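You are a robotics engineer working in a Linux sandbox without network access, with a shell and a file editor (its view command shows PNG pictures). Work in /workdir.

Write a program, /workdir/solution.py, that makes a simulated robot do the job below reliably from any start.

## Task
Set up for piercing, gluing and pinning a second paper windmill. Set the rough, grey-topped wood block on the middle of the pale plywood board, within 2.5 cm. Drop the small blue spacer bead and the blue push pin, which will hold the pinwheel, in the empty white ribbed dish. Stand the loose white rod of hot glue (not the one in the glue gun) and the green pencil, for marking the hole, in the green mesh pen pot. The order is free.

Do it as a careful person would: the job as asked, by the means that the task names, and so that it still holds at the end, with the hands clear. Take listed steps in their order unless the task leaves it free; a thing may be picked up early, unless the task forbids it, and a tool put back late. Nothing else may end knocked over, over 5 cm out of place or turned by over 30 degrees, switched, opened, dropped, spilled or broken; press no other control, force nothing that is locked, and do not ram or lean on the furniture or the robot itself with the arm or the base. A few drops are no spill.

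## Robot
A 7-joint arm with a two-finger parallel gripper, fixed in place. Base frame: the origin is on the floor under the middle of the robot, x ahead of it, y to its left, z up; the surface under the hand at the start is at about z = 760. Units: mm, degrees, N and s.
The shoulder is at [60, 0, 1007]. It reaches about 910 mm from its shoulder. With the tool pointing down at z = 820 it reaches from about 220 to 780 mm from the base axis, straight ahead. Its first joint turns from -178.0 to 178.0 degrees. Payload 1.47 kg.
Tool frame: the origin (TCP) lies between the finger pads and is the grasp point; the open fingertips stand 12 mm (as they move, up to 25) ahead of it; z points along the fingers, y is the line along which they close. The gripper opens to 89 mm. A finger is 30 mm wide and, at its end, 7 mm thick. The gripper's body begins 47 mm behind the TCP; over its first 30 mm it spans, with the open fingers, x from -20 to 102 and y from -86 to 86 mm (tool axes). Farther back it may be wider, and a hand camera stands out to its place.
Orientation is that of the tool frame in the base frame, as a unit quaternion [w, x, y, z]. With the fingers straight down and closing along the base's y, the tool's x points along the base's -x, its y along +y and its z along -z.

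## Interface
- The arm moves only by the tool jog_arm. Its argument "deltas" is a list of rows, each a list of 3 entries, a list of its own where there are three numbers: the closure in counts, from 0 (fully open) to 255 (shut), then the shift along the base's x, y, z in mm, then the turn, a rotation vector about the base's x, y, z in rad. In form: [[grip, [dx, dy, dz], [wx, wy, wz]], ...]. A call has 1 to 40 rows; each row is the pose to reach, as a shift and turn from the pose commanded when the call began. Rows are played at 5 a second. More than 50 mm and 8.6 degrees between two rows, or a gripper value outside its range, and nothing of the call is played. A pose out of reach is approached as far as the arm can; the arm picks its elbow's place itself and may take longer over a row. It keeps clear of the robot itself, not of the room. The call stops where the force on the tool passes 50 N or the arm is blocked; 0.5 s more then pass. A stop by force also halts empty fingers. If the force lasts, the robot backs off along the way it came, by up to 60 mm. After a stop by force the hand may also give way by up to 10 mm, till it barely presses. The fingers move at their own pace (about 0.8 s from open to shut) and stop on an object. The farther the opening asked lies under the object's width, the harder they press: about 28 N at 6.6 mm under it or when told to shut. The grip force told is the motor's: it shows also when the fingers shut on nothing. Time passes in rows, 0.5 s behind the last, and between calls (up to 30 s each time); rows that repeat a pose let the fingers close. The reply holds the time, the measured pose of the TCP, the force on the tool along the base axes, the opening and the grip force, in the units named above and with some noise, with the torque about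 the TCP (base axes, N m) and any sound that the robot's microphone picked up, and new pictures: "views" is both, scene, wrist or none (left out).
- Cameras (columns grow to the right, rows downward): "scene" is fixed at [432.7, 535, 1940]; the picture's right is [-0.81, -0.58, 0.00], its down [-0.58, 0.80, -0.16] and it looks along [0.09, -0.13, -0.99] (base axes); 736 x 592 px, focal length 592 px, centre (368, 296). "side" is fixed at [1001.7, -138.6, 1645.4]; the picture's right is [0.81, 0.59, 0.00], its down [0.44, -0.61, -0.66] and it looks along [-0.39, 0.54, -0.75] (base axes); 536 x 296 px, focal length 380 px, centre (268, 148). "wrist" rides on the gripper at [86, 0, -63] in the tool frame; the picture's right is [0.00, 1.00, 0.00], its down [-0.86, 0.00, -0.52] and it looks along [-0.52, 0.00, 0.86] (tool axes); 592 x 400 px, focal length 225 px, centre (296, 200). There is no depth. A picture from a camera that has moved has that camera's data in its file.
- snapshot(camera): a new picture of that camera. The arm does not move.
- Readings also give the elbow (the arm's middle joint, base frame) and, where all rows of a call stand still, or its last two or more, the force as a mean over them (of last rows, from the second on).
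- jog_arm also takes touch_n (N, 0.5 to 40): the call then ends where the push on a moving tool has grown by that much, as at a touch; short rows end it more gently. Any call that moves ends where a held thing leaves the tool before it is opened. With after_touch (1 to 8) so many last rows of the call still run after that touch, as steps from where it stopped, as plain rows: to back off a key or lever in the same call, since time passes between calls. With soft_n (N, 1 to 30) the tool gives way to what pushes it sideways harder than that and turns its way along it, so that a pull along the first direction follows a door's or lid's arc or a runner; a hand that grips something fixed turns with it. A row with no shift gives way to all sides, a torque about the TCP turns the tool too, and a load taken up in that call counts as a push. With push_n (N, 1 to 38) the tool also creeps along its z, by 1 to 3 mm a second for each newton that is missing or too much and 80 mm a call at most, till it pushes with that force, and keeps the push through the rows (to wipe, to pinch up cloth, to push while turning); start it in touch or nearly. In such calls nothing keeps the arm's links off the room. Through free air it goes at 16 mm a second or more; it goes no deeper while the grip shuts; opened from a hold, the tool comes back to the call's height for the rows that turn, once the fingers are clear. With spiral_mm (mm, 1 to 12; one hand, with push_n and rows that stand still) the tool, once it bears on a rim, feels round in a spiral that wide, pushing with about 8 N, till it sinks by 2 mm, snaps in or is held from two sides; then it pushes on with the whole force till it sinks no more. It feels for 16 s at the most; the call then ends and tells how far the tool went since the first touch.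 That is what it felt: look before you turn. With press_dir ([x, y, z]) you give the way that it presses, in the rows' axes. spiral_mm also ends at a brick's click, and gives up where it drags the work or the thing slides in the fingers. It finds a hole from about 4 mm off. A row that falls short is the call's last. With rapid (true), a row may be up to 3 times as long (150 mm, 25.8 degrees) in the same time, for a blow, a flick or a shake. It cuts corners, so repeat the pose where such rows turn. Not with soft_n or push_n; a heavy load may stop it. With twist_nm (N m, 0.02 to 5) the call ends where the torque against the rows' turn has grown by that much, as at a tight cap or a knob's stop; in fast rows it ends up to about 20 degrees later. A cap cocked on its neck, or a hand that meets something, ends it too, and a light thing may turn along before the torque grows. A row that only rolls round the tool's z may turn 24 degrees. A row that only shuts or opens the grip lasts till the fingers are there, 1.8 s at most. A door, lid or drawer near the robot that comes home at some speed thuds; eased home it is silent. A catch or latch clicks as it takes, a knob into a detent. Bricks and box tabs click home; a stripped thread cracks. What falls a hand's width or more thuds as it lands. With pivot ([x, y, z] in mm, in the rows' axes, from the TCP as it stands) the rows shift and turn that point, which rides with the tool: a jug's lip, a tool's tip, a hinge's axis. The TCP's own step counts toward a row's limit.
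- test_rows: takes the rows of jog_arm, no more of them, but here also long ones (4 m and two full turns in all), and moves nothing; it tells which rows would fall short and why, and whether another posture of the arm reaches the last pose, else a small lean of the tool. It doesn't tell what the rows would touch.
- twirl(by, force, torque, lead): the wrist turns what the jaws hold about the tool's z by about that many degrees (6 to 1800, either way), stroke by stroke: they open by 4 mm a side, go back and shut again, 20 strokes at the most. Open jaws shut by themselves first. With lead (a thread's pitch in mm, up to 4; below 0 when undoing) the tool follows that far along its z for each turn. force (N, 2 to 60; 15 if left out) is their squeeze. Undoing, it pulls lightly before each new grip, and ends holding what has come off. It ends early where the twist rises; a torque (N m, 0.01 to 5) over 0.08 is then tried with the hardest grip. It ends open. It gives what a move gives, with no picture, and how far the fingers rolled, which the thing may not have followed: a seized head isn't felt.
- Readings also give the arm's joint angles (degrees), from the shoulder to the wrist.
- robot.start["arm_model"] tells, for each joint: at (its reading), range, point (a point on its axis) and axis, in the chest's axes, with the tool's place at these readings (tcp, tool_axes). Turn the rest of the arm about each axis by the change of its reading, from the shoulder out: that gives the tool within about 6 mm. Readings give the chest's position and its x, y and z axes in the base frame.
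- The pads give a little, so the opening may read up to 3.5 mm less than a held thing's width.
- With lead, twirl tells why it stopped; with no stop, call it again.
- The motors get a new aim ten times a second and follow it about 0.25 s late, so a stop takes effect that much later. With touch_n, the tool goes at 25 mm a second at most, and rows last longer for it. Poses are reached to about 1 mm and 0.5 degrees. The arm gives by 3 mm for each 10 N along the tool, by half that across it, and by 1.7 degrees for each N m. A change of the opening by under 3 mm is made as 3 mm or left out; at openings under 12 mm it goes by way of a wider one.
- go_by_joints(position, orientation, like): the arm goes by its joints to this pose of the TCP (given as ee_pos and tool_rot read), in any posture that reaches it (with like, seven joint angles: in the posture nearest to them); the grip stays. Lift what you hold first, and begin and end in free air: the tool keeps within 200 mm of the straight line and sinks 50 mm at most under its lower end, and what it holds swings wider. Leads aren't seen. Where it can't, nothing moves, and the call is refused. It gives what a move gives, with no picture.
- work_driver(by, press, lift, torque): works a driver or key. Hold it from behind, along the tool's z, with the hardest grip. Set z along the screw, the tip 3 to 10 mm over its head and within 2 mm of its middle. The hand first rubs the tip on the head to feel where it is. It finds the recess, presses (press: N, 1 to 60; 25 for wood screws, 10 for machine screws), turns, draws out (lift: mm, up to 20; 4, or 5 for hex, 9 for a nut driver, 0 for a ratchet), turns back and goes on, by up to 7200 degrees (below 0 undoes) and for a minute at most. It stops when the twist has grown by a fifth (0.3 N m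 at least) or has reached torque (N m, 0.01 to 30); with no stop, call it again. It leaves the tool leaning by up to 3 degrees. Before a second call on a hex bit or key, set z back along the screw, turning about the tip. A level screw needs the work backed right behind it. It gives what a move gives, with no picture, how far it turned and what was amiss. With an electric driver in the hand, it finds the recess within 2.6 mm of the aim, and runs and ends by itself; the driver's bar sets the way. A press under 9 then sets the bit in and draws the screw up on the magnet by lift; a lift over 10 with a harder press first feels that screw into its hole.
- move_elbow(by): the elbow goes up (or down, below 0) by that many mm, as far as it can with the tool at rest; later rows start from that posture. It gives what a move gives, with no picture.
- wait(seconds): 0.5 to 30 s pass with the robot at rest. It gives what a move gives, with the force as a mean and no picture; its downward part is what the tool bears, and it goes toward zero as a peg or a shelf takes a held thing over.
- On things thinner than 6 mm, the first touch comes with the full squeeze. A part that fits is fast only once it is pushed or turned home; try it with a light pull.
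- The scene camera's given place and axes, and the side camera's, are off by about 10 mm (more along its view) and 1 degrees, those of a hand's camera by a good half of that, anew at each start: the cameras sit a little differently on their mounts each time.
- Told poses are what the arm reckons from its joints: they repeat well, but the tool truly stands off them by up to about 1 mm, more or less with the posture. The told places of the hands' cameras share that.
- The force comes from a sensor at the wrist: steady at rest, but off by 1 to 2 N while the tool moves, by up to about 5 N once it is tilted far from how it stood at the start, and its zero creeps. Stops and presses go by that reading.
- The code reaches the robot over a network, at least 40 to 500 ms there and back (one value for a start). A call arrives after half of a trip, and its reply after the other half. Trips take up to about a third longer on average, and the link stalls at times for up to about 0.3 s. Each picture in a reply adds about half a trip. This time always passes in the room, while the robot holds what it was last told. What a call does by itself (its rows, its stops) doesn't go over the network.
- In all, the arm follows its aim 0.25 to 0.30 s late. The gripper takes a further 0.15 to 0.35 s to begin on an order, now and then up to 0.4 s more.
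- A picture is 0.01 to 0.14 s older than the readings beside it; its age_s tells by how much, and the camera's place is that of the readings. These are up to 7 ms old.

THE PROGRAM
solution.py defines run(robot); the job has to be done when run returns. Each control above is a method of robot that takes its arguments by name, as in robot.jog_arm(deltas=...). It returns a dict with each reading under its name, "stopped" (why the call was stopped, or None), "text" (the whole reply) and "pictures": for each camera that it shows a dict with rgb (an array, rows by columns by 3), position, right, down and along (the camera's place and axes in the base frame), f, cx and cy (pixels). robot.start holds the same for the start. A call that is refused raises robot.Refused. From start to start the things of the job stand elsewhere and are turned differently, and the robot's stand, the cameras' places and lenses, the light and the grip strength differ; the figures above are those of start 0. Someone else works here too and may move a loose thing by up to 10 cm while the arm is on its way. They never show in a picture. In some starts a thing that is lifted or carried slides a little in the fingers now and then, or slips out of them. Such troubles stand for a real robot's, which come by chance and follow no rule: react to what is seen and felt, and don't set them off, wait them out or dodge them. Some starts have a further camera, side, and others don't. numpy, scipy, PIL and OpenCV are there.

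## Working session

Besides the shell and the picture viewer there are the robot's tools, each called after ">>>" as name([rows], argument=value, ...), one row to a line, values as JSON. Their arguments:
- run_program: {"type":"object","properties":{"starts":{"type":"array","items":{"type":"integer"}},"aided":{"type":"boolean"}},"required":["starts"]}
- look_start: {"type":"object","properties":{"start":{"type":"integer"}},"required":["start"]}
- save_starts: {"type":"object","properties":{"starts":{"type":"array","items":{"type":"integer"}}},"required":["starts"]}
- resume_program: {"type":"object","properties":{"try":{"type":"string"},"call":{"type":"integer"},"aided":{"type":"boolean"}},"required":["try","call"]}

Start 0 reads:
clock: 0.0
ee_pos: [431.2, 308.7, 1159.4]
tool_rot: [0.0, 0.0, 1.0, 0.0]
ft_force: [0.0, 0.0, 0.0]
torque: [0.0, 0.0, 0.0]
finger_gap: 88.8
grasp_force: 0.1
joint angles: [36.3, 4.2, 3.7, 80.2, -0.3, 95.6, -140.1]
elbow: [117.0, 46.0, 1295.0]
chest position: [0.1, -0.1, 1007.2]
chest axes: [[1.0, 0.0, 0.0], [0.0, 1.0, 0.0], [0.0, 0.0, 1.0]]
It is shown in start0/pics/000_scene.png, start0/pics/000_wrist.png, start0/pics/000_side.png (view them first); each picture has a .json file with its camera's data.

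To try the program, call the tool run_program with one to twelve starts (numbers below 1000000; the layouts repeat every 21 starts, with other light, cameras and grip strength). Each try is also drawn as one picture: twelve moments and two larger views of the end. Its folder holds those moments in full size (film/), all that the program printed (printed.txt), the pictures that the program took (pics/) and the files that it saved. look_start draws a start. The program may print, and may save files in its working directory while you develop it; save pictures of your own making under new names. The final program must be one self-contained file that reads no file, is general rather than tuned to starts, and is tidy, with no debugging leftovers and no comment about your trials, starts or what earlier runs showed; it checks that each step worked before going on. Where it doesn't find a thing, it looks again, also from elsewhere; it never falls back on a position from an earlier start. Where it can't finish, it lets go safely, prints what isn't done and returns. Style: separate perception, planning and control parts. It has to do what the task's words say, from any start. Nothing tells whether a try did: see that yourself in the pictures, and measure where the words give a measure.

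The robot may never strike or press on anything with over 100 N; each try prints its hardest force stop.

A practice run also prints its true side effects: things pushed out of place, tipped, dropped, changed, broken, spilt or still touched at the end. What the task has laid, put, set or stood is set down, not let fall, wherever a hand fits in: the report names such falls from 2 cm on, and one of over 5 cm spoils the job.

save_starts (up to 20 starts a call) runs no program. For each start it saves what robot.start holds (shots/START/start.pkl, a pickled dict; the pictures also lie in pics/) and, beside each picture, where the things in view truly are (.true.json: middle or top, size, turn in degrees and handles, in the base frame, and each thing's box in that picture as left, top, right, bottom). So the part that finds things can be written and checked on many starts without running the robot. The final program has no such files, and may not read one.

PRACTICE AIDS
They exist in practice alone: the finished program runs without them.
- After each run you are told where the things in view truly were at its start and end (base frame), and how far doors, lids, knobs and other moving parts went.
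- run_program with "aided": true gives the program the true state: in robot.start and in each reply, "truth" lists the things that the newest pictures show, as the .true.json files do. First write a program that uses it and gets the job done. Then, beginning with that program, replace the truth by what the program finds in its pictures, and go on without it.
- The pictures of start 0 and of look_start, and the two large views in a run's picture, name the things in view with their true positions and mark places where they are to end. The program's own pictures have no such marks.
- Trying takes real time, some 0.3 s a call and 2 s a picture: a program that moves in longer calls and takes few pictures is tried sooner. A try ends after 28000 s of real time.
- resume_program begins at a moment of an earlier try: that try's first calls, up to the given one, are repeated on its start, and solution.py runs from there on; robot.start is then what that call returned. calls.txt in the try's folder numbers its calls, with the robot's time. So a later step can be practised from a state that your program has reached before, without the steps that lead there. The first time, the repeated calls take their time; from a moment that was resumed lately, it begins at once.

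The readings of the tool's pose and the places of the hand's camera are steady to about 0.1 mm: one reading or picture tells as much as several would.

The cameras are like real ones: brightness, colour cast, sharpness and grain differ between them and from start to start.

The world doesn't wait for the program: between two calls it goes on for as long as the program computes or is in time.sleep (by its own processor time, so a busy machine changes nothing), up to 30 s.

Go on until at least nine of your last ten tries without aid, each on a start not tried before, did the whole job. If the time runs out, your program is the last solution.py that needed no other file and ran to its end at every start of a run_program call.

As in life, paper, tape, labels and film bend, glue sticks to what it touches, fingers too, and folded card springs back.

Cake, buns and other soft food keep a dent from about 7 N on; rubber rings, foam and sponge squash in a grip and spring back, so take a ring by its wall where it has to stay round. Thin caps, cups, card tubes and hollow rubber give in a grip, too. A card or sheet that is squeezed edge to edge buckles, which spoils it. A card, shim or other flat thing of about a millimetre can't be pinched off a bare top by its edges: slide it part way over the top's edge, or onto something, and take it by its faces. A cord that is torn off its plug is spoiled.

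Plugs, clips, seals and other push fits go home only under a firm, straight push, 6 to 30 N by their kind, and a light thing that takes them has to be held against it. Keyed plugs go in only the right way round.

```bash
cd /workdir; ls -laR . | head -50; for f in start0/pics/*.json; do echo $f; cat $f; echo; done; nproc; free -g; python3 -V; pip list 2>/dev/null
```

```text
.:
total 16
drwxr-xr-x  4 agent agent 4096 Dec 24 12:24 .
drwxr-xr-x 22 root  root  4096 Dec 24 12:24 ..
drwxr-xr-x  2 agent agent 4096 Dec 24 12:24 pics
drwxr-xr-x  3 agent agent 4096 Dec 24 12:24 start0

./pics:
total 8
drwxr-xr-x 2 agent agent 4096 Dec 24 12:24 .
drwxr-xr-x 4 agent agent 4096 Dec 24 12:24 ..

./start0:
total 12
drwxr-xr-x 3 agent agent 4096 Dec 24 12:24 .
drwxr-xr-x 4 agent agent 4096 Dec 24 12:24 ..
drwxr-xr-x 2 agent agent 4096 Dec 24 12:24 pics

./start0/pics:
total 1240
drwxr-xr-x 2 agent agent   4096 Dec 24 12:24 .
drwxr-xr-x 3 agent agent   4096 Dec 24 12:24 ..
-rw-r--r-- 1 agent agent    197 Jan  1  1970 000_scene.json
-rw-r--r-- 1 agent agent 641947 Jan  1  1970 000_scene.png
-rw-r--r-- 1 agent agent    197 Jan  1  1970 000_side.json
-rw-r--r-- 1 agent agent 285705 Jan  1  1970 000_side.png
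-rw-r--r-- 1 agent agent    194 Jan  1  1970 000_wrist.json
-rw-r--r-- 1 agent agent 316231 Jan  1  1970 000_wrist.png
start0/pics/000_scene.json
{"position": [432.7, 535.0, 1940.0], "right": [-0.8116, -0.5842, 0.0], "down": [-0.5767, 0.8012, -0.1598], "along": [0.0933, -0.1297, -0.9872], "f": 591.6, "cx": 368.0, "cy": 296.0, "age_s": 0.044}
start0/pics/000_side.json
{"position": [1001.7, -138.6, 1645.4], "right": [0.8106, 0.5856, 0.0], "down": [0.4397, -0.6087, -0.6605], "along": [-0.3867, 0.5354, -0.7509], "f": 379.8, "cx": 268.0, "cy": 148.0, "age_s": 0.033}
start0/pics/000_wrist.json
{"position": [345.8, 307.9, 1222.4], "right": [-0.0011, 1.0, -0.0006], "down": [0.8567, 0.0012, 0.5158], "along": [0.5158, 0.0001, -0.8567], "f": 225.0, "cx": 296.0, "cy": 200.0, "age_s": 0.035}
2
               total        used        free      shared  buff/cache   available
Mem:               3           0           3           0           0           3
Swap:              0           0           0
Python 3.13.15
```

View /workdir/start0/pics/000_scene.png

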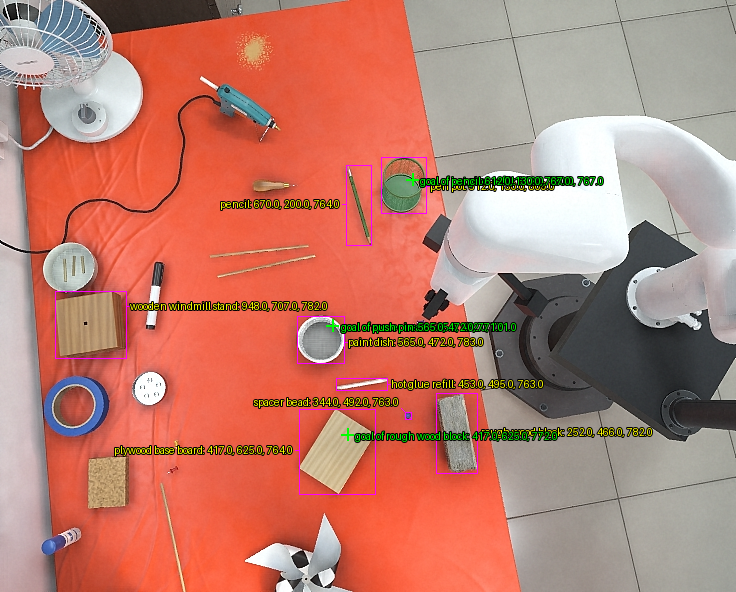

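View /workdir/start0/pics/000_wrist.png

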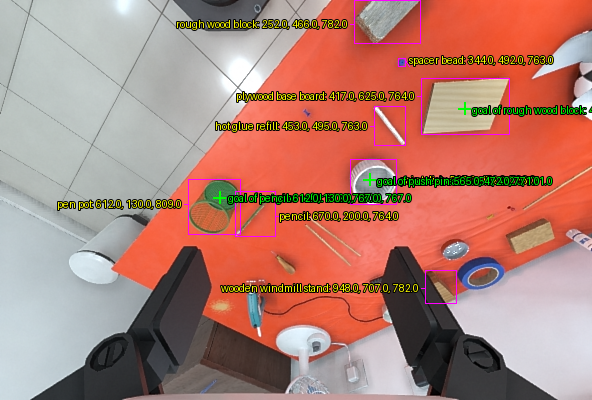

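View /workdir/start0/pics/000_side.png

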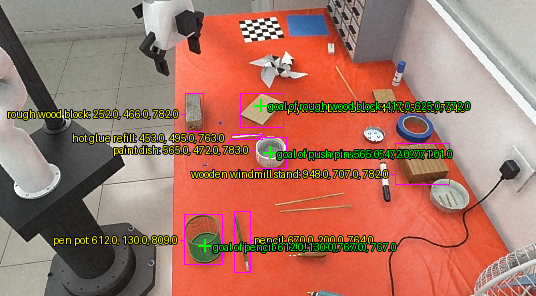

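>>> save_starts(starts=[0,1,2,3,4,5,6,7,8,9,10,11,12,13,14,15,16,17,18,19])

```text
shots/0: start.pkl, pics/000_scene.true.json, pics/000_wrist.true.json, pics/000_side.true.json
shots/1: start.pkl, pics/000_scene.true.json, pics/000_wrist.true.json, pics/000_side.true.json
shots/2: start.pkl, pics/000_scene.true.json, pics/000_wrist.true.json, pics/000_side.true.json
shots/3: start.pkl, pics/000_scene.true.json, pics/000_wrist.true.json, pics/000_side.true.json
shots/4: start.pkl, pics/000_scene.true.json, pics/000_wrist.true.json, pics/000_side.true.json
shots/5: start.pkl, pics/000_scene.true.json, pics/000_wrist.true.json, pics/000_side.true.json
shots/6: start.pkl, pics/000_scene.true.json, pics/000_wrist.true.json, pics/000_side.true.json
shots/7: start.pkl, pics/000_scene.true.json, pics/000_wrist.true.json, pics/000_side.true.json
shots/8: start.pkl, pics/000_scene.true.json, pics/000_wrist.true.json, pics/000_side.true.json
shots/9: start.pkl, pics/000_scene.true.json, pics/000_wrist.true.json, pics/000_side.true.json
shots/10: start.pkl, pics/000_scene.true.json, pics/000_wrist.true.json, pics/000_side.true.json
shots/11: start.pkl, pics/000_scene.true.json, pics/000_wrist.true.json, pics/000_side.true.json
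shots/12: start.pkl, pics/000_scene.true.json, pics/000_wrist.true.json, pics/000_side.true.json
shots/13: start.pkl, pics/000_scene.true.json, pics/000_wrist.true.json, pics/000_side.true.json
shots/14: start.pkl, pics/000_scene.true.json, pics/000_wrist.true.json, pics/000_side.true.json
shots/15: start.pkl, pics/000_scene.true.json, pics/000_wrist.true.json, pics/000_side.true.json
shots/16: start.pkl, pics/000_scene.true.json, pics/000_wrist.true.json, pics/000_side.true.json
shots/17: start.pkl, pics/000_scene.true.json, pics/000_wrist.true.json, pics/000_side.true.json
shots/18: start.pkl, pics/000_scene.true.json, pics/000_wrist.true.json, pics/000_side.true.json
shots/19: start.pkl, pics/000_scene.true.json, pics/000_wrist.true.json, pics/000_side.true.json
```

```bash
cd /workdir; ls shots shots/0 shots/0/pics; cat shots/0/pics/*.true.json; python3 -c "
import pickle,numpy,scipy,cv2,PIL
print(numpy.__version__,scipy.__version__,cv2.__version__,PIL.__version__)
d=pickle.load(open('shots/0/start.pkl','rb'))
for k,v in d.items():
    if k!='pictures': print(k,v)
for k,v in d['pictures'].items(): print(k,{a:b for a,b in v.items() if a!='rgb'})
"; python3 -c "import sklearn"; python3 -c "import torch"; python3 -c "import matplotlib"; which gcc g++ cc
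```

```text
shots:
0
1
10
11
12
13
14
15
16
17
18
19
2
3
4
5
6
7
8
9

shots/0:
pics
start.pkl

shots/0/pics:
000_scene.json
000_scene.png
000_scene.true.json
000_side.json
000_side.png
000_side.true.json
000_wrist.json
000_wrist.png
000_wrist.true.json
{"time_s": 0.0, "things": [{"name": "rough wood block", "centre": [252.0, 466.0, 782.0], "size": [136.0, 48.0, 45.0], "yaw": -45.0, "tilt": 0, "foot_top_z": [760.0, 805.0], "box": [436, 393, 477, 473]}, {"name": "plywood base board", "centre": [417.0, 625.0, 764.0], "size": [130.0, 90.0, 9.0], "yaw": -87.0, "tilt": 0, "foot_top_z": [760.0, 769.0], "box": [299, 409, 375, 494]}, {"name": "spacer bead", "centre": [344.0, 492.0, 763.0], "size": [12.0, 12.0, 6.0], "yaw": -55.0, "tilt": 0, "foot_top_z": [760.0, 766.0], "box": [405, 412, 411, 419]}, {"name": "paint dish", "centre": [565.0, 472.0, 783.0], "size": [90.0, 88.0, 46.0], "yaw": -87.0, "tilt": 0, "foot_top_z": [760.0, 806.0], "box": [297, 316, 344, 363]}, {"name": "hot glue refill", "centre": [453.0, 495.0, 763.0], "size": [7.0, 7.0, 100.0], "yaw": -45.0, "tilt": 90, "foot_top_z": [759.0, 767.0], "box": [336, 378, 387, 390]}, {"name": "pen pot", "centre": [612.0, 130.0, 809.0], "size": [80.0, 80.0, 98.0], "yaw": -156.0, "tilt": 0, "foot_top_z": [760.0, 858.0], "box": [381, 157, 426, 213]}, {"name": "wooden windmill stand", "centre": [948.0, 707.0, 782.0], "size": [110.0, 110.0, 45.0], "yaw": -45.0, "tilt": 0, "foot_top_z": [760.0, 805.0], "box": [55, 291, 126, 358]}, {"name": "pencil", "centre": [670.0, 200.0, 764.0], "size": [172.0, 8.0, 8.0], "yaw": 141.0, "tilt": 0, "foot_top_z": [760.0, 768.0], "box": [346, 165, 371, 245]}]}{"time_s": 0.0, "things": [{"name": "rough wood block", "centre": [252.0, 466.0, 782.0], "size": [136.0, 48.0, 45.0], "yaw": -45.0, "tilt": 0,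 "foot_top_z": [760.0, 805.0], "box": [185, 93, 203, 131]}, {"name": "plywood base board", "centre": [417.0, 625.0, 764.0], "size": [130.0, 90.0, 9.0], "yaw": -87.0, "tilt": 0, "foot_top_z": [760.0, 769.0], "box": [240, 93, 283, 127]}, {"name": "spacer bead", "centre": [344.0, 492.0, 763.0], "size": [12.0, 12.0, 6.0], "yaw": -55.0, "tilt": 0, "foot_top_z": [760.0, 766.0]}, {"name": "paint dish", "centre": [565.0, 472.0, 783.0], "size": [90.0, 88.0, 46.0], "yaw": -87.0, "tilt": 0, "foot_top_z": [760.0, 806.0], "box": [255, 137, 286, 168]}, {"name": "hot glue refill", "centre": [453.0, 495.0, 763.0], "size": [7.0, 7.0, 100.0], "yaw": -45.0, "tilt": 90, "foot_top_z": [759.0, 767.0], "box": [231, 134, 262, 139]}, {"name": "pen pot", "centre": [612.0, 130.0, 809.0], "size": [80.0, 80.0, 98.0], "yaw": -156.0, "tilt": 0, "foot_top_z": [760.0, 858.0], "box": [184, 214, 222, 264]}, {"name": "wooden windmill stand", "centre": [948.0, 707.0, 782.0], "size": [110.0, 110.0, 45.0], "yaw": -45.0, "tilt": 0, "foot_top_z": [760.0, 805.0], "box": [395, 143, 449, 184]}, {"name": "pencil", "centre": [670.0, 200.0, 764.0], "size": [172.0, 8.0, 8.0], "yaw": 141.0, "tilt": 0, "foot_top_z": [760.0, 768.0], "box": [234, 211, 250, 272]}]}{"time_s": 0.0, "things": [{"name": "rough wood block", "centre": [252.0, 466.0, 782.0], "size": [136.0, 48.0, 45.0], "yaw": -45.0, "tilt": 0, "foot_top_z": [760.0, 805.0], "box": [354, 0, 420, 43]}, {"name": "plywood base board", "centre": [417.0, 625.0, 764.0], "size": [130.0, 90.0, 9.0], "yaw": -87.0, "tilt": 0, "foot_top_z": [760.0, 769.0], "box": [421, 78, 509, 134]}, {"name": "spacer bead", "centre": [344.0, 492.0, 763.0], "size": [12.0, 12.0, 6.0], "yaw": -55.0, "tilt": 0, "foot_top_z": [760.0, 766.0], "box": [398, 58, 405, 66]}, {"name": "paint dish", "centre":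 [565.0, 472.0, 783.0], "size": [90.0, 88.0, 46.0], "yaw": -87.0, "tilt": 0, "foot_top_z": [760.0, 806.0], "box": [350, 159, 396, 204]}, {"name": "hot glue refill", "centre": [453.0, 495.0, 763.0], "size": [7.0, 7.0, 100.0], "yaw": -45.0, "tilt": 90, "foot_top_z": [759.0, 767.0], "box": [374, 106, 405, 145]}, {"name": "pen pot", "centre": [612.0, 130.0, 809.0], "size": [80.0, 80.0, 98.0], "yaw": -156.0, "tilt": 0, "foot_top_z": [760.0, 858.0], "box": [188, 179, 240, 234]}, {"name": "wooden windmill stand", "centre": [948.0, 707.0, 782.0], "size": [110.0, 110.0, 45.0], "yaw": -45.0, "tilt": 0, "foot_top_z": [760.0, 805.0], "box": [425, 270, 456, 303]}, {"name": "pencil", "centre": [670.0, 200.0, 764.0], "size": [172.0, 8.0, 8.0], "yaw": 141.0, "tilt": 0, "foot_top_z": [760.0, 768.0], "box": [235, 191, 275, 236]}]}2.3.5 1.16.1 4.12.0 12.3.0
stopped None
text clock: 0.0
ee_pos: [431.2, 308.7, 1159.4]
tool_rot: [0.0, 0.0, 1.0, 0.0]
ft_force: [0.0, 0.0, 0.0]
torque: [0.0, 0.0, 0.0]
finger_gap: 88.8
grasp_force: 0.1
joint angles: [36.3, 4.2, 3.7, 80.2, -0.3, 95.6, -140.1]
elbow: [117.0, 46.0, 1295.0]
chest position: [0.1, -0.1, 1007.2]
chest axes: [[1.0, 0.0, 0.0], [0.0, 1.0, 0.0], [0.0, 0.0, 1.0]]
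clock 0.0
ee_pos [431.2, 308.7, 1159.4]
tool_rot [0.0, 0.0, 1.0, 0.0]
ft_force [0.0, 0.0, 0.0]
torque [0.0, 0.0, 0.0]
finger_gap 88.8
grasp_force 0.1
joint angles [36.3, 4.2, 3.7, 80.2, -0.3, 95.6, -140.1]
elbow [117.0, 46.0, 1295.0]
chest position [0.1, -0.1, 1007.2]
chest axes [[1.0, 0.0, 0.0], [0.0, 1.0, 0.0], [0.0, 0.0, 1.0]]
arm_model {'at': [36.3, 4.16, 3.67, 80.21, -0.26, 95.65, -140.09], 'range': [[-175.0, 175.0], [-116.0, 118.0], [-175.0, 175.0], [-3.0, 181.0], [-175.0, 175.0], [-95.0, 178.0], [-175.0, 175.0]], 'point': [[60.0, 0.0, 0.0], [60.0, 0.0, 0.0], [77.1, 12.6, 292.2], [117.3, 46.2, 288.4], [373.1, 259.8, 399.2], [373.1, 259.8, 399.2], [431.3, 308.6, 302.2]], 'axis': [[0.0, 0.0, 1.0], [-0.592, 0.806, 0.0], [0.0585, 0.043, 0.9974], [-0.6422, 0.7666, 0.0046], [0.7631, 0.6387, 0.0982], [-0.6418, 0.7668, 0.0001], [-0.0003, -0.0001, -1.0]], 'slides': [False, False, False, False, False, False, False], 'tcp': [431.3, 308.6, 152.4], 'tool_axes': [[-1.0, -0.0003, 0.0003], [-0.0003, 1.0, -0.0001], [-0.0003, -0.0001, -1.0]]}
scene {'position': array([ 432.7,  535. , 1940. ]), 'right': array([-0.8116, -0.5842,  0.    ]), 'down': array([-0.5767,  0.8012, -0.1598]), 'along': array([ 0.0933, -0.1297, -0.9872]), 'f': 591.6, 'cx': 368.0, 'cy': 296.0, 'age_s': 0.044}
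wrist {'position': array([ 345.8,  307.9, 1222.4]), 'right': array([-1.1e-03,  1.0e+00, -6.0e-04]), 'down': array([0.8567, 0.0012, 0.5158]), 'along': array([ 5.158e-01,  1.000e-04, -8.567e-01]), 'f': 225.0, 'cx': 296.0, 'cy': 200.0, 'age_s': 0.035}
side {'position': array([1001.7, -138.6, 1645.4]), 'right': array([0.8106, 0.5856, 0.    ]), 'down': array([ 0.4397, -0.6087, -0.6605]), 'along': array([-0.3867,  0.5354, -0.7509]), 'f': 379.8, 'cx': 268.0, 'cy': 148.0, 'age_s': 0.033}Traceback (most recent call last):
  File "<string>", line 1, in <module>
    import sklearn
ModuleNotFoundError: No module named 'sklearn'
Traceback (most recent call last):
  File "<string>", line 1, in <module>
    import torch
ModuleNotFoundError: No module named 'torch'
Traceback (most recent call last):
  File "<string>", line 1, in <module>
    import matplotlib
ModuleNotFoundError: No module named 'matplotlib'
which: no gcc in (/usr/local/sbin:/usr/local/bin:/usr/sbin:/usr/bin:/sbin:/bin)
which: no g++ in (/usr/local/sbin:/usr/local/bin:/usr/sbin:/usr/bin:/sbin:/bin)
which: no cc in (/usr/local/sbin:/usr/local/bin:/usr/sbin:/usr/bin:/sbin:/bin)
```

>>> save_starts(starts=[20,21,22,23,24,25,26,27,28,29,30,31,32,33,34,35,36,37,38,39])

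```text
shots/20: start.pkl, pics/000_scene.true.json, pics/000_wrist.true.json, pics/000_side.true.json
shots/21: start.pkl, pics/000_scene.true.json, pics/000_wrist.true.json, pics/000_side.true.json
shots/22: start.pkl, pics/000_scene.true.json, pics/000_wrist.true.json, pics/000_side.true.json
shots/23: start.pkl, pics/000_scene.true.json, pics/000_wrist.true.json, pics/000_side.true.json
shots/24: start.pkl, pics/000_scene.true.json, pics/000_wrist.true.json, pics/000_side.true.json
shots/25: start.pkl, pics/000_scene.true.json, pics/000_wrist.true.json, pics/000_side.true.json
shots/26: start.pkl, pics/000_scene.true.json, pics/000_wrist.true.json, pics/000_side.true.json
shots/27: start.pkl, pics/000_scene.true.json, pics/000_wrist.true.json, pics/000_side.true.json
shots/28: start.pkl, pics/000_scene.true.json, pics/000_wrist.true.json, pics/000_side.true.json
shots/29: start.pkl, pics/000_scene.true.json, pics/000_wrist.true.json, pics/000_side.true.json
shots/30: start.pkl, pics/000_scene.true.json, pics/000_wrist.true.json, pics/000_side.true.json
shots/31: start.pkl, pics/000_scene.true.json, pics/000_wrist.true.json, pics/000_side.true.json
shots/32: start.pkl, pics/000_scene.true.json, pics/000_wrist.true.json, pics/000_side.true.json
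shots/33: start.pkl, pics/000_scene.true.json, pics/000_wrist.true.json, pics/000_side.true.json
shots/34: start.pkl, pics/000_scene.true.json, pics/000_wrist.true.json, pics/000_side.true.json
shots/35: start.pkl, pics/000_scene.true.json, pics/000_wrist.true.json, pics/000_side.true.json
shots/36: start.pkl, pics/000_scene.true.json, pics/000_wrist.true.json, pics/000_side.true.json
shots/37: start.pkl, pics/000_scene.true.json, pics/000_wrist.true.json, pics/000_side.true.json
shots/38: start.pkl, pics/000_scene.true.json, pics/000_wrist.true.json, pics/000_side.true.json
shots/39: start.pkl, pics/000_scene.true.json, pics/000_wrist.true.json, pics/000_side.true.json
```

```bash
cd /workdir; mkdir -p dev view; cat > dev/summ.py <<'E'
import json,glob,pickle,sys,numpy as np
for s in range(int(sys.argv[1]),int(sys.argv[2])):
    d=pickle.load(open(f'shots/{s}/start.pkl','rb'))
    T={}
    for f in glob.glob(f'shots/{s}/pics/*.true.json'):
        for t in json.load(open(f))['things']: T[t['name']]=t
    print(s,d['ee_pos'],d['tool_rot'],d['joint angles'],d['chest position'],list(d['pictures']),d['pictures']['scene']['position'],d['pictures']['scene']['f'],d['pictures']['wrist']['f'])
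    for n in sorted(T): t=T[n]; print('    ',n,t['centre'],t['size'],t['yaw'],t['tilt'],t['foot_top_z'], 'r=%d'%np.hypot(*t['centre'][:2]))
E
python3 dev/summ.py 0 23
```

```text
0 [431.2, 308.7, 1159.4] [0.0, 0.0, 1.0, 0.0] [36.3, 4.2, 3.7, 80.2, -0.3, 95.6, -140.1] [0.1, -0.1, 1007.2] ['scene', 'wrist', 'side'] [ 432.7  535.  1940. ] 591.6 225.0
     hot glue refill [453.0, 495.0, 763.0] [7.0, 7.0, 100.0] -45.0 90 [759.0, 767.0] r=670
     paint dish [565.0, 472.0, 783.0] [90.0, 88.0, 46.0] -87.0 0 [760.0, 806.0] r=736
     pen pot [612.0, 130.0, 809.0] [80.0, 80.0, 98.0] -156.0 0 [760.0, 858.0] r=625
     pencil [670.0, 200.0, 764.0] [172.0, 8.0, 8.0] 141.0 0 [760.0, 768.0] r=699
     plywood base board [417.0, 625.0, 764.0] [130.0, 90.0, 9.0] -87.0 0 [760.0, 769.0] r=751
     rough wood block [252.0, 466.0, 782.0] [136.0, 48.0, 45.0] -45.0 0 [760.0, 805.0] r=529
     spacer bead [344.0, 492.0, 763.0] [12.0, 12.0, 6.0] -55.0 0 [760.0, 766.0] r=600
     wooden windmill stand [948.0, 707.0, 782.0] [110.0, 110.0, 45.0] -45.0 0 [760.0, 805.0] r=1182
1 [92.9, 494.2, 1148.7] [0.0, 0.0, 1.0, 0.001] [84.4, 6.1, 2.0, 79.7, -0.2, 94.2, -93.7] [-0.2, -0.1, 1007.1] ['scene', 'wrist', 'side'] [ 527.8  320.8 1974.9] 612.0 225.0
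     hot glue refill [452.0, 495.0, 763.0] [7.0, 7.0, 100.0] -45.0 90 [759.0, 767.0] r=670
     paint dish [585.0, 429.0, 783.0] [90.0, 88.0, 46.0] 178.0 0 [760.0, 806.0] r=725
     pen pot [735.0, 99.0, 809.0] [80.0, 80.0, 98.0] -69.0 0 [760.0, 858.0] r=741
     pencil [644.0, 195.0, 764.0] [172.0, 8.0, 8.0] 57.0 0 [760.0, 768.0] r=672
     plywood base board [404.0, 609.0, 764.0] [130.0, 90.0, 9.0] -27.0 0 [760.0, 769.0] r=730
     rough wood block [178.0, 664.0, 782.0] [136.0, 48.0, 45.0] -45.0 0 [760.0, 805.0] r=687
     spacer bead [374.0, 489.0, 763.0] [12.0, 12.0, 6.0] -57.0 0 [760.0, 766.0] r=615
     wooden windmill stand [947.0, 707.0, 782.0] [110.0, 110.0, 45.0] -45.0 0 [760.0, 805.0] r=1181
2 [163.1, 317.7, 1108.0] [0.0, -0.001, 1.0, 0.0] [71.8, -27.3, 0.2, 119.7, 0.1, 87.5, -108.2] [-0.1, -0.0, 1007.1] ['scene', 'wrist', 'side'] [ 435.7  176.2 1982.7] 521.2 225.0
     hot glue refill [523.0, 495.0, 763.0] [7.0, 7.0, 100.0] -45.0 90 [759.0, 767.0] r=720
     paint dish [585.0, 301.0, 783.0] [90.0, 88.0, 46.0] 41.0 0 [760.0, 806.0] r=657
     pen pot [759.0, 64.0, 809.0] [80.0, 80.0, 98.0] 12.0 0 [760.0, 858.0] r=761
     pencil [596.0, 478.0, 764.0] [172.0, 8.0, 8.0] 61.0 0 [760.0, 768.0] r=764
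     plywood base board [499.0, 648.0, 764.0] [130.0, 90.0, 9.0] -166.0 0 [760.0, 769.0] r=817
     rough wood block [140.0, 675.0, 782.0] [136.0, 48.0, 45.0] -45.0 0 [760.0, 805.0] r=689
     wooden windmill stand [1026.0, 719.0, 782.0] [110.0, 110.0, 45.0] 41.0 0 [760.0, 805.0] r=1252
3 [360.3, 290.1, 1177.5] [0.0, 0.001, 1.0, 0.0] [43.1, -7.9, 0.8, 90.7, 0.1, 97.2, -136.0] [0.0, 0.0, 1007.1] ['scene', 'wrist', 'side'] [ 610.6  507.4 1962.4] 391.5 225.0
     hot glue refill [417.0, 530.0, 763.0] [7.0, 7.0, 100.0] -45.0 90 [759.0, 767.0] r=674
     paint dish [498.0, 296.0, 783.0] [90.0, 88.0, 46.0] -33.0 0 [760.0, 806.0] r=579
     pen pot [595.0, 171.0, 809.0] [80.0, 80.0, 98.0] -6.0 0 [760.0, 858.0] r=619
     pencil [302.0, 396.0, 764.0] [172.0, 8.0, 8.0] 14.0 0 [760.0, 768.0] r=498
     plywood base board [338.0, 606.0, 764.0] [130.0, 90.0, 9.0] -125.0 0 [760.0, 769.0] r=693
     rough wood block [213.0, 765.0, 782.0] [136.0, 48.0, 45.0] -45.0 0 [760.0, 805.0] r=794
     wooden windmill stand [912.0, 743.0, 782.0] [110.0, 110.0, 45.0] -45.0 0 [760.0, 805.0] r=1176
4 [361.9, 328.8, 1091.8] [0.0, -0.001, 1.0, 0.0] [46.7, -6.1, 0.7, 103.2, 0.1, 82.9, -132.7] [-0.1, 0.1, 1007.0] ['scene', 'wrist', 'side'] [ 778.6  610.5 2009.4] 471.1 225.0
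     hot glue refill [417.0, 460.0, 763.0] [7.0, 7.0, 100.0] -45.0 90 [759.0, 767.0] r=620
     paint dish [627.0, 233.0, 783.0] [90.0, 88.0, 46.0] 111.0 0 [760.0, 806.0] r=668
     pen pot [723.0, 98.0, 809.0] [80.0, 80.0, 98.0] 156.0 0 [760.0, 858.0] r=729
     pencil [503.0, 388.0, 764.0] [172.0, 8.0, 8.0] 107.0 0 [760.0, 768.0] r=635
     plywood base board [233.0, 624.0, 764.0] [130.0, 90.0, 9.0] -135.0 0 [760.0, 769.0] r=666
     push pin [395.0, 296.0, 764.0] [9.0, 9.0, 24.0] -45.0 93 [758.0, 771.0] r=493
     rough wood block [10.0, 674.0, 782.0] [136.0, 48.0, 45.0] -45.0 0 [760.0, 805.0] r=674
     wooden windmill stand [912.0, 672.0, 782.0] [110.0, 110.0, 45.0] -45.0 0 [760.0, 805.0] r=1132
5 [346.7, 406.2, 1111.3] [0.0, -0.002, 1.0, -0.001] [54.6, 4.6, 0.2, 87.8, -0.1, 87.7, -125.3] [0.0, -0.1, 1007.2] ['scene', 'wrist', 'side'] [-232.4  550.3 1631.1] 663.5 225.0
     hot glue refill [488.0, 460.0, 763.0] [7.0, 7.0, 100.0] -45.0 90 [759.0, 767.0] r=670
     paint dish [495.0, 211.0, 783.0] [90.0, 88.0, 46.0] 124.0 0 [760.0, 806.0] r=538
     pen pot [716.0, 141.0, 809.0] [80.0, 80.0, 98.0] 61.0 0 [760.0, 858.0] r=729
     pencil [723.0, 480.0, 764.0] [172.0, 8.0, 8.0] -157.0 0 [760.0, 768.0] r=867
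     plywood base board [273.0, 438.0, 764.0] [130.0, 90.0, 9.0] -58.0 0 [760.0, 769.0] r=516
     push pin [466.0, 296.0, 764.0] [9.0, 9.0, 24.0] -45.0 93 [758.0, 771.0] r=552
     rough wood block [157.0, 552.0, 782.0] [136.0, 48.0, 45.0] -45.0 0 [760.0, 805.0] r=573
     spacer bead [376.0, 525.0, 763.0] [12.0, 12.0, 6.0] 100.0 0 [760.0, 766.0] r=645
     wooden windmill stand [983.0, 672.0, 782.0] [110.0, 110.0, 45.0] -45.0 0 [760.0, 805.0] r=1190
6 [387.1, 57.4, 1121.7] [0.0, -0.001, 1.0, 0.0] [78.9, -44.3, -41.8, 115.2, -28.2, 99.6, -138.9] [0.2, 0.1, 1007.0] ['scene', 'wrist', 'side'] [ 501.9  505.  1991.9] 428.4 225.0
     hot glue refill [417.0, 460.0, 763.0] [7.0, 7.0, 100.0] -45.0 90 [759.0, 767.0] r=620
     paint dish [423.0, 191.0, 783.0] [90.0, 88.0, 46.0] -23.0 0 [760.0, 806.0] r=464
     pen pot [700.0, 26.0, 809.0] [80.0, 80.0, 98.0] 126.0 0 [760.0, 858.0] r=700
     pencil [616.0, 428.0, 764.0] [172.0, 8.0, 8.0] -93.0 0 [760.0, 768.0] r=750
     plywood base board [293.0, 542.0, 764.0] [130.0, 90.0, 9.0] 144.0 0 [760.0, 769.0] r=616
     push pin [395.0, 296.0, 764.0] [9.0, 9.0, 24.0] -45.0 93 [758.0, 771.0] r=493
     rough wood block [135.0, 552.0, 782.0] [136.0, 48.0, 45.0] -45.0 0 [760.0, 805.0] r=568
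     wooden windmill stand [924.0, 707.0, 782.0] [110.0, 110.0, 45.0] -134.0 0 [760.0, 805.0] r=1163
7 [154.7, 482.8, 1100.5] [0.0, 0.0, 1.0, 0.0] [77.8, 3.2, 1.1, 91.2, 0.0, 85.6, -101.1] [-0.1, -0.0, 1007.0] ['scene', 'wrist', 'side'] [ 769.9  468.2 1999.1] 428.7 225.0
     hot glue refill [488.0, 531.0, 763.0] [7.0, 7.0, 100.0] -45.0 90 [759.0, 767.0] r=721
     paint dish [687.0, 151.0, 783.0] [90.0, 88.0, 46.0] -83.0 0 [760.0, 806.0] r=703
     pen pot [637.0, 369.0, 809.0] [80.0, 80.0, 98.0] -86.0 0 [760.0, 858.0] r=736
     pencil [404.0, 308.0, 764.0] [172.0, 8.0, 8.0] 134.0 0 [760.0, 768.0] r=508
     plywood base board [323.0, 654.0, 764.0] [130.0, 90.0, 9.0] -4.0 0 [760.0, 769.0] r=729
     rough wood block [29.0, 703.0, 782.0] [136.0, 48.0, 45.0] -45.0 0 [760.0, 805.0] r=703
     wooden windmill stand [967.0, 734.0, 782.0] [110.0, 110.0, 45.0] 136.0 0 [760.0, 805.0] r=1214
8 [377.3, 105.0, 1172.7] [0.0, 0.0, 1.0, 0.0] [82.9, -36.6, -39.0, 104.7, -22.8, 104.1, -136.0] [-0.1, 0.0, 1006.9] ['scene', 'wrist', 'side'] [ 601.3   57.4 2057.1] 549.5 225.0
     hot glue refill [620.0, 80.0, 763.0] [7.0, 7.0, 100.0] -90.0 90 [759.0, 767.0] r=625
     paint dish [508.0, -112.0, 783.0] [90.0, 88.0, 46.0] -134.0 0 [760.0, 806.0] r=520
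     pen pot [576.0, -355.0, 809.0] [80.0, 80.0, 98.0] 162.0 0 [760.0, 858.0] r=676
     pencil [760.0, 5.0, 764.0] [172.0, 8.0, 8.0] 172.0 0 [760.0, 768.0] r=760
     plywood base board [538.0, 179.0, 764.0] [130.0, 90.0, 9.0] 159.0 0 [760.0, 769.0] r=566
     rough wood block [413.0, 531.0, 782.0] [136.0, 48.0, 45.0] -90.0 0 [760.0, 805.0] r=672
     wooden windmill stand [1120.0, -120.0, 782.0] [110.0, 110.0, 45.0] -90.0 0 [760.0, 805.0] r=1126
9 [293.0, 373.6, 1162.6] [0.0, 0.0, 1.0, -0.001] [57.0, -4.4, 1.0, 89.5, 0.1, 95.0, -122.0] [0.0, -0.2, 1007.1] ['scene', 'wrist', 'side'] [ 494.7  892.9 1856.7] 617.0 225.0
     hot glue refill [488.0, 531.0, 763.0] [7.0, 7.0, 100.0] -45.0 90 [759.0, 767.0] r=721
     paint dish [619.0, 465.0, 783.0] [90.0, 88.0, 46.0] -130.0 0 [760.0, 806.0] r=774
     pen pot [684.0, 335.0, 809.0] [80.0, 80.0, 98.0] 136.0 0 [760.0, 858.0] r=761
     pencil [566.0, 219.0, 764.0] [172.0, 8.0, 8.0] -40.0 0 [760.0, 768.0] r=606
     plywood base board [437.0, 656.0, 764.0] [130.0, 90.0, 9.0] -106.0 0 [760.0, 769.0] r=788
     rough wood block [359.0, 436.0, 782.0] [136.0, 48.0, 45.0] -45.0 0 [760.0, 805.0] r=564
     spacer bead [365.0, 353.0, 763.0] [12.0, 12.0, 6.0] -138.0 0 [760.0, 766.0] r=507
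     wooden windmill stand [983.0, 743.0, 782.0] [110.0, 110.0, 45.0] -45.0 0 [760.0, 805.0] r=1232
10 [323.3, 285.0, 1142.1] [0.0, 0.0, 1.0, 0.0] [47.0, -15.7, 0.2, 104.4, 0.1, 91.3, -132.9] [-0.0, 0.1, 1006.9] ['scene', 'wrist', 'side'] [ 576.1  854.1 1888.3] 536.9 225.0
     hot glue refill [452.0, 495.0, 763.0] [7.0, 7.0, 100.0] -45.0 90 [759.0, 767.0] r=670
     paint dish [602.0, 363.0, 783.0] [90.0, 88.0, 46.0] 118.0 0 [760.0, 806.0] r=702
     pen pot [743.0, 38.0, 809.0] [80.0, 80.0, 98.0] 51.0 0 [760.0, 858.0] r=743
     pencil [549.0, 118.0, 764.0] [172.0, 8.0, 8.0] -69.0 0 [760.0, 768.0] r=561
     plywood base board [452.0, 620.0, 764.0] [130.0, 90.0, 9.0] 57.0 0 [760.0, 769.0] r=767
     rough wood block [171.0, 741.0, 782.0] [136.0, 48.0, 45.0] -45.0 0 [760.0, 805.0] r=760
     spacer bead [318.0, 600.0, 763.0] [12.0, 12.0, 6.0] 76.0 0 [760.0, 766.0] r=679
     wooden windmill stand [947.0, 707.0, 782.0] [110.0, 110.0, 45.0] -45.0 0 [760.0, 805.0] r=1181
11 [22.0, 474.6, 1113.9] [0.0, -0.001, 1.0, 0.0] [93.9, 0.4, 0.6, 92.4, 0.0, 87.2, -85.5] [0.1, 0.0, 1007.1] ['scene', 'wrist', 'side'] [ 751.2  521.2 1997.8] 442.7 225.0
     hot glue refill [488.0, 531.0, 763.0] [7.0, 7.0, 100.0] -45.0 90 [759.0, 767.0] r=721
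     paint dish [592.0, 277.0, 783.0] [90.0, 88.0, 46.0] -38.0 0 [760.0, 806.0] r=653
     pen pot [658.0, 113.0, 809.0] [80.0, 80.0, 98.0] 17.0 0 [760.0, 858.0] r=667
     pencil [623.0, 586.0, 764.0] [172.0, 8.0, 8.0] -131.0 0 [760.0, 768.0] r=855
     plywood base board [377.0, 612.0, 764.0] [130.0, 90.0, 9.0] -101.0 0 [760.0, 769.0] r=718
     rough wood block [118.0, 671.0, 782.0] [136.0, 48.0, 45.0] -45.0 0 [760.0, 805.0] r=681
     wooden windmill stand [983.0, 743.0, 782.0] [110.0, 110.0, 45.0] -45.0 0 [760.0, 805.0] r=1232
12 [139.3, 441.5, 1177.8] [0.0, 0.0, 1.0, -0.001] [78.5, -1.7, 1.3, 83.8, 0.0, 97.9, -100.2] [-0.0, 0.1, 1006.8] ['scene', 'wrist', 'side'] [ 743.   366.3 1964.3] 565.3 225.0
     hot glue refill [417.0, 460.0, 763.0] [7.0, 7.0, 100.0] -45.0 90 [759.0, 767.0] r=620
     paint dish [561.0, 428.0, 783.0] [90.0, 88.0, 46.0] 27.0 0 [760.0, 806.0] r=705
     pen pot [644.0, 35.0, 809.0] [80.0, 80.0, 98.0] 54.0 0 [760.0, 858.0] r=644
     pencil [550.0, 242.0, 764.0] [172.0, 8.0, 8.0] -54.0 0 [760.0, 768.0] r=600
     plywood base board [212.0, 414.0, 764.0] [130.0, 90.0, 9.0] -67.0 0 [760.0, 769.0] r=465
     rough wood block [288.0, 547.0, 782.0] [136.0, 48.0, 45.0] -45.0 0 [760.0, 805.0] r=618
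     wooden windmill stand [905.0, 700.0, 782.0] [110.0, 110.0, 45.0] 45.0 0 [760.0, 805.0] r=1144
13 [93.7, 506.3, 1091.2] [0.001, -0.001, 1.0, -0.001] [85.3, 6.1, 0.9, 89.2, -0.2, 84.7, -93.9] [0.0, -0.0, 1006.8] ['scene', 'wrist', 'side'] [ 476.3  319.1 1934.2] 407.7 225.0
     hot glue refill [417.0, 460.0, 763.0] [7.0, 7.0, 100.0] -45.0 90 [759.0, 767.0] r=620
     paint dish [436.0, 195.0, 783.0] [90.0, 88.0, 46.0] 41.0 0 [760.0, 806.0] r=477
     pen pot [548.0, 82.0, 809.0] [80.0, 80.0, 98.0] -53.0 0 [760.0, 858.0] r=554
     pencil [602.0, 132.0, 764.0] [172.0, 8.0, 8.0] 130.0 0 [760.0, 768.0] r=616
     plywood base board [365.0, 610.0, 764.0] [130.0, 90.0, 9.0] -126.0 0 [760.0, 769.0] r=710
     rough wood block [287.0, 435.0, 782.0] [136.0, 48.0, 45.0] -45.0 0 [760.0, 805.0] r=521
     wooden windmill stand [943.0, 723.0, 782.0] [110.0, 110.0, 45.0] -144.0 0 [760.0, 805.0] r=1188
14 [381.2, 373.8, 1116.6] [0.0, 0.001, 1.0, 0.0] [47.6, 3.9, 1.8, 87.7, -0.1, 88.4, -130.5] [-0.0, -0.1, 1007.0] ['scene', 'wrist', 'side'] [ 478.2  696.6 1924.1] 626.5 225.0
     hot glue refill [417.0, 460.0, 763.0] [7.0, 7.0, 100.0] -45.0 90 [759.0, 767.0] r=620
     paint dish [501.0, 243.0, 783.0] [90.0, 88.0, 46.0] 120.0 0 [760.0, 806.0] r=556
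     pen pot [586.0, 80.0, 809.0] [80.0, 80.0, 98.0] -51.0 0 [760.0, 858.0] r=591
     pencil [532.0, 393.0, 764.0] [172.0, 8.0, 8.0] -31.0 0 [760.0, 768.0] r=661
     plywood base board [219.0, 386.0, 764.0] [130.0, 90.0, 9.0] 138.0 0 [760.0, 769.0] r=443
     rough wood block [154.0, 614.0, 782.0] [136.0, 48.0, 45.0] -45.0 0 [760.0, 805.0] r=633
     spacer bead [310.0, 445.0, 763.0] [12.0, 12.0, 6.0] -47.0 0 [760.0, 766.0] r=542
     wooden windmill stand [912.0, 672.0, 782.0] [110.0, 110.0, 45.0] -45.0 0 [760.0, 805.0] r=1132
15 [342.5, 409.6, 1133.5] [0.0, 0.0, 1.0, 0.0] [55.2, 5.7, 0.2, 82.7, 0.0, 91.5, -124.6] [0.1, 0.1, 1007.0] ['scene', 'wrist', 'side'] [ 653.8  405.7 2024.3] 411.2 225.0
     hot glue refill [452.0, 424.0, 763.0] [7.0, 7.0, 100.0] -45.0 90 [759.0, 767.0] r=619
     paint dish [614.0, 351.0, 783.0] [90.0, 88.0, 46.0] 117.0 0 [760.0, 806.0] r=707
     pen pot [645.0, 61.0, 809.0] [80.0, 80.0, 98.0] 85.0 0 [760.0, 858.0] r=647
     pencil [509.0, 297.0, 764.0] [172.0, 8.0, 8.0] 114.0 0 [760.0, 768.0] r=589
     plywood base board [286.0, 341.0, 764.0] [130.0, 90.0, 9.0] 102.0 0 [760.0, 769.0] r=445
     rough wood block [53.0, 573.0, 782.0] [136.0, 48.0, 45.0] -45.0 0 [760.0, 805.0] r=575
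     spacer bead [388.0, 267.0, 763.0] [12.0, 12.0, 6.0] -37.0 0 [760.0, 766.0] r=470
     wooden windmill stand [947.0, 637.0, 782.0] [110.0, 110.0, 45.0] -45.0 0 [760.0, 805.0] r=1141
16 [342.7, 149.3, 1159.9] [0.0, -0.001, 1.0, 0.0] [65.1, -31.3, -24.2, 110.5, -12.4, 98.3, -137.8] [0.1, -0.1, 1007.0] ['scene', 'wrist', 'side'] [ 923.3  625.6 2006.7] 467.6 225.0
     hot glue refill [452.0, 495.0, 763.0] [7.0, 7.0, 100.0] -45.0 90 [759.0, 767.0] r=670
     paint dish [693.0, 180.0, 783.0] [90.0, 88.0, 46.0] -68.0 0 [760.0, 806.0] r=715
     pen pot [761.0, 47.0, 809.0] [80.0, 80.0, 98.0] -127.0 0 [760.0, 858.0] r=762
     pencil [363.0, 349.0, 764.0] [172.0, 8.0, 8.0] -114.0 9 [759.0, 768.0] r=503
     plywood base board [291.0, 615.0, 764.0] [130.0, 90.0, 9.0] -179.0 0 [760.0, 769.0] r=680
     rough wood block [52.0, 649.0, 782.0] [136.0, 48.0, 45.0] -45.0 0 [760.0, 805.0] r=651
     spacer bead [253.0, 451.0, 763.0] [12.0, 12.0, 6.0] 65.0 0 [760.0, 766.0] r=517
     wooden windmill stand [937.0, 717.0, 782.0] [110.0, 110.0, 45.0] -60.0 0 [760.0, 805.0] r=1179
17 [114.4, 390.4, 1085.5] [0.0, 0.0, 1.0, 0.0] [81.7, -16.3, 0.3, 114.2, 0.1, 82.1, -98.1] [0.0, -0.1, 1007.1] ['scene', 'wrist', 'side'] [ 597.8 -208.7 1679.9] 602.1 225.0
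     hot glue refill [452.0, 495.0, 763.0] [7.0, 7.0, 100.0] -45.0 90 [759.0, 767.0] r=670
     paint dish [607.0, 111.0, 783.0] [90.0, 88.0, 46.0] -61.0 0 [760.0, 806.0] r=617
     pen pot [721.0, 41.0, 809.0] [80.0, 80.0, 98.0] -68.0 0 [760.0, 858.0] r=722
     pencil [588.0, 393.0, 764.0] [172.0, 8.0, 8.0] 94.0 0 [760.0, 768.0] r=707
     plywood base board [226.0, 661.0, 764.0] [130.0, 90.0, 9.0] 175.0 0 [760.0, 769.0] r=698
     push pin [430.0, 331.0, 764.0] [9.0, 9.0, 24.0] -45.0 93 [758.0, 771.0] r=542
     rough wood block [375.0, 547.0, 782.0] [136.0, 48.0, 45.0] -45.0 0 [760.0, 805.0] r=663
     spacer bead [174.0, 487.0, 763.0] [12.0, 12.0, 6.0] 97.0 0 [760.0, 766.0] r=517
     wooden windmill stand [947.0, 707.0, 782.0] [110.0, 110.0, 45.0] -45.0 0 [760.0, 805.0] r=1181
18 [199.0, 321.3, 1097.0] [0.0, -0.001, 1.0, 0.0] [66.2, -24.5, 0.3, 119.3, 0.1, 85.2, -113.6] [0.1, -0.2, 1007.0] ['scene', 'wrist', 'side'] [ 580.2  693.3 1925.5] 416.1 225.0
     hot glue refill [417.0, 530.0, 763.0] [7.0, 7.0, 100.0] -45.0 90 [759.0, 767.0] r=674
     paint dish [516.0, 194.0, 783.0] [90.0, 88.0, 46.0] -60.0 0 [760.0, 806.0] r=551
     pen pot [704.0, 137.0, 809.0] [80.0, 80.0, 98.0] 177.0 0 [760.0, 858.0] r=717
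     pencil [520.0, 540.0, 764.0] [172.0, 8.0, 8.0] -162.0 0 [760.0, 768.0] r=749
     plywood base board [258.0, 503.0, 764.0] [130.0, 90.0, 9.0] 64.0 0 [760.0, 769.0] r=565
     rough wood block [150.0, 735.0, 782.0] [136.0, 48.0, 45.0] -45.0 0 [760.0, 805.0] r=750
     wooden windmill stand [912.0, 743.0, 782.0] [110.0, 110.0, 45.0] -45.0 0 [760.0, 805.0] r=1176
19 [412.0, 237.8, 1131.5] [0.0, 0.0, 1.0, 0.0] [40.4, -9.1, -5.7, 99.7, -0.9, 89.4, -145.2] [0.0, -0.0, 1006.9] ['scene', 'wrist', 'side'] [ 269.5  575.4 1928.3] 593.2 225.0
     hot glue refill [488.0, 531.0, 763.0] [7.0, 7.0, 100.0] -45.0 90 [759.0, 767.0] r=721
     paint dish [498.0, 263.0, 783.0] [90.0, 88.0, 46.0] 168.0 0 [760.0, 806.0] r=563
     pen pot [790.0, 58.0, 809.0] [80.0, 80.0, 98.0] -145.0 0 [760.0, 858.0] r=792
     pencil [720.0, 298.0, 764.0] [172.0, 8.0, 8.0] -144.0 0 [760.0, 768.0] r=779
     plywood base board [578.0, 408.0, 764.0] [130.0, 90.0, 9.0] 138.0 0 [760.0, 769.0] r=707
     rough wood block [254.0, 491.0, 782.0] [136.0, 48.0, 45.0] -45.0 0 [760.0, 805.0] r=552
     spacer bead [445.0, 581.0, 763.0] [12.0, 12.0, 6.0] -92.0 0 [760.0, 766.0] r=731
     wooden windmill stand [983.0, 743.0, 782.0] [110.0, 110.0, 45.0] -45.0 0 [760.0, 805.0] r=1232
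20 [388.7, 47.1, 1096.4] [-0.001, -0.002, 1.0, -0.002] [77.1, -46.3, -43.0, 119.8, -29.9, 96.8, -139.6] [0.2, 0.1, 1007.0] ['scene', 'wrist', 'side'] [ 566.3  591.1 1964.4] 515.0 225.0
     hot glue refill [417.0, 460.0, 763.0] [7.0, 7.0, 100.0] -45.0 90 [759.0, 767.0] r=620
     paint dish [463.0, 247.0, 783.0] [90.0, 88.0, 46.0] 137.0 0 [760.0, 806.0] r=524
     pen pot [698.0, 152.0, 809.0] [80.0, 80.0, 98.0] 113.0 0 [760.0, 858.0] r=714
     pencil [556.0, 296.0, 764.0] [172.0, 8.0, 8.0] 142.0 0 [760.0, 768.0] r=629
     plywood base board [296.0, 479.0, 764.0] [130.0, 90.0, 9.0] 46.0 0 [760.0, 769.0] r=563
     push pin [395.0, 296.0, 764.0] [9.0, 9.0, 24.0] -45.0 93 [758.0, 771.0] r=493
     rough wood block [182.0, 406.0, 782.0] [136.0, 48.0, 45.0] -45.0 0 [760.0, 805.0] r=444
     wooden windmill stand [912.0, 672.0, 782.0] [110.0, 110.0, 45.0] -45.0 0 [760.0, 805.0] r=1132
21 [365.7, 389.3, 1136.0] [0.0, 0.0, 1.0, 0.0] [51.7, 5.3, 0.2, 82.8, 0.0, 91.9, -128.1] [-0.2, 0.1, 1007.0] ['scene', 'wrist', 'side'] [ 515.3  485.3 1943.3] 554.1 225.0
     hot glue refill [452.0, 495.0, 763.0] [7.0, 7.0, 100.0] -45.0 90 [759.0, 767.0] r=670
     paint dish [565.0, 472.0, 783.0] [90.0, 88.0, 46.0] -87.0 0 [760.0, 806.0] r=736
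     pen pot [612.0, 130.0, 809.0] [80.0, 80.0, 98.0] -156.0 0 [760.0, 858.0] r=625
     pencil [670.0, 200.0, 764.0] [172.0, 8.0, 8.0] 141.0 0 [760.0, 768.0] r=699
     plywood base board [417.0, 625.0, 764.0] [130.0, 90.0, 9.0] -87.0 0 [760.0, 769.0] r=751
     rough wood block [252.0, 466.0, 782.0] [136.0, 48.0, 45.0] -45.0 0 [760.0, 805.0] r=529
     spacer bead [343.0, 492.0, 763.0] [12.0, 12.0, 6.0] -55.0 0 [760.0, 766.0] r=599
     wooden windmill stand [947.0, 707.0, 782.0] [110.0, 110.0, 45.0] -45.0 0 [760.0, 805.0] r=1181
22 [416.5, 92.7, 1107.2] [0.001, -0.001, 1.0, 0.0] [86.5, -39.1, -48.3, 112.8, -28.3, 94.9, -137.2] [-0.2, -0.2, 1006.9] ['scene', 'wrist', 'side'] [ 964.5  404.  1912.5] 475.1 225.0
     hot glue refill [452.0, 495.0, 763.0] [7.0, 7.0, 100.0] -45.0 90 [759.0, 767.0] r=670
     paint dish [585.0, 429.0, 783.0] [90.0, 88.0, 46.0] 178.0 0 [760.0, 806.0] r=725
     pen pot [735.0, 99.0, 809.0] [80.0, 80.0, 98.0] -69.0 0 [760.0, 858.0] r=741
     pencil [644.0, 195.0, 764.0] [172.0, 8.0, 8.0] 57.0 0 [760.0, 768.0] r=672
     plywood base board [404.0, 609.0, 764.0] [130.0, 90.0, 9.0] -27.0 0 [760.0, 769.0] r=730
     push pin [430.0, 331.0, 764.0] [9.0, 9.0, 24.0] -45.0 93 [758.0, 771.0] r=542
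     rough wood block [178.0, 664.0, 782.0] [136.0, 48.0, 45.0] -45.0 0 [760.0, 805.0] r=687
     spacer bead [374.0, 489.0, 763.0] [12.0, 12.0, 6.0] -57.0 0 [760.0, 766.0] r=615
     wooden windmill stand [947.0, 707.0, 782.0] [110.0, 110.0, 45.0] -45.0 0 [760.0, 805.0] r=1181
```

```bash
cd /workdir; cat > dev/mont.py <<'E'
import sys,cv2,numpy as np
def mont(ims,cols,scale=1.0):
    h=max(i.shape[0] for i in ims); w=max(i.shape[1] for i in ims)
    rows=(len(ims)+cols-1)//cols
    M=np.zeros((rows*h,cols*w,3),np.uint8)
    for k,i in enumerate(ims):
        M[k//cols*h:k//cols*h+i.shape[0],k%cols*w:k%cols*w+i.shape[1]]=i
    if scale!=1: M=cv2.resize(M,None,fx=scale,fy=scale,interpolation=cv2.INTER_AREA if scale<1 else cv2.INTER_CUBIC)
    return M
if __name__=='__main__':
    out,cols,sc=sys.argv[1],int(sys.argv[2]),float(sys.argv[3])
    ims=[]
    for f in sys.argv[4:]:
        i=cv2.imread(f); cv2.putText(i,f[-28:],(3,12),0,0.4,(0,255,255),1); ims.append(i)
    cv2.imwrite(out,mont(ims,cols,sc))
E
python3 dev/mont.py view/a.png 3 0.9 shots/{1,2,3,5,8,17}/pics/000_scene.png
python3 dev/mont.py view/b.png 3 1 shots/{1,2,3,5,8,17,6,9,16}/pics/000_wrist.png
```

```text
(no output)
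```

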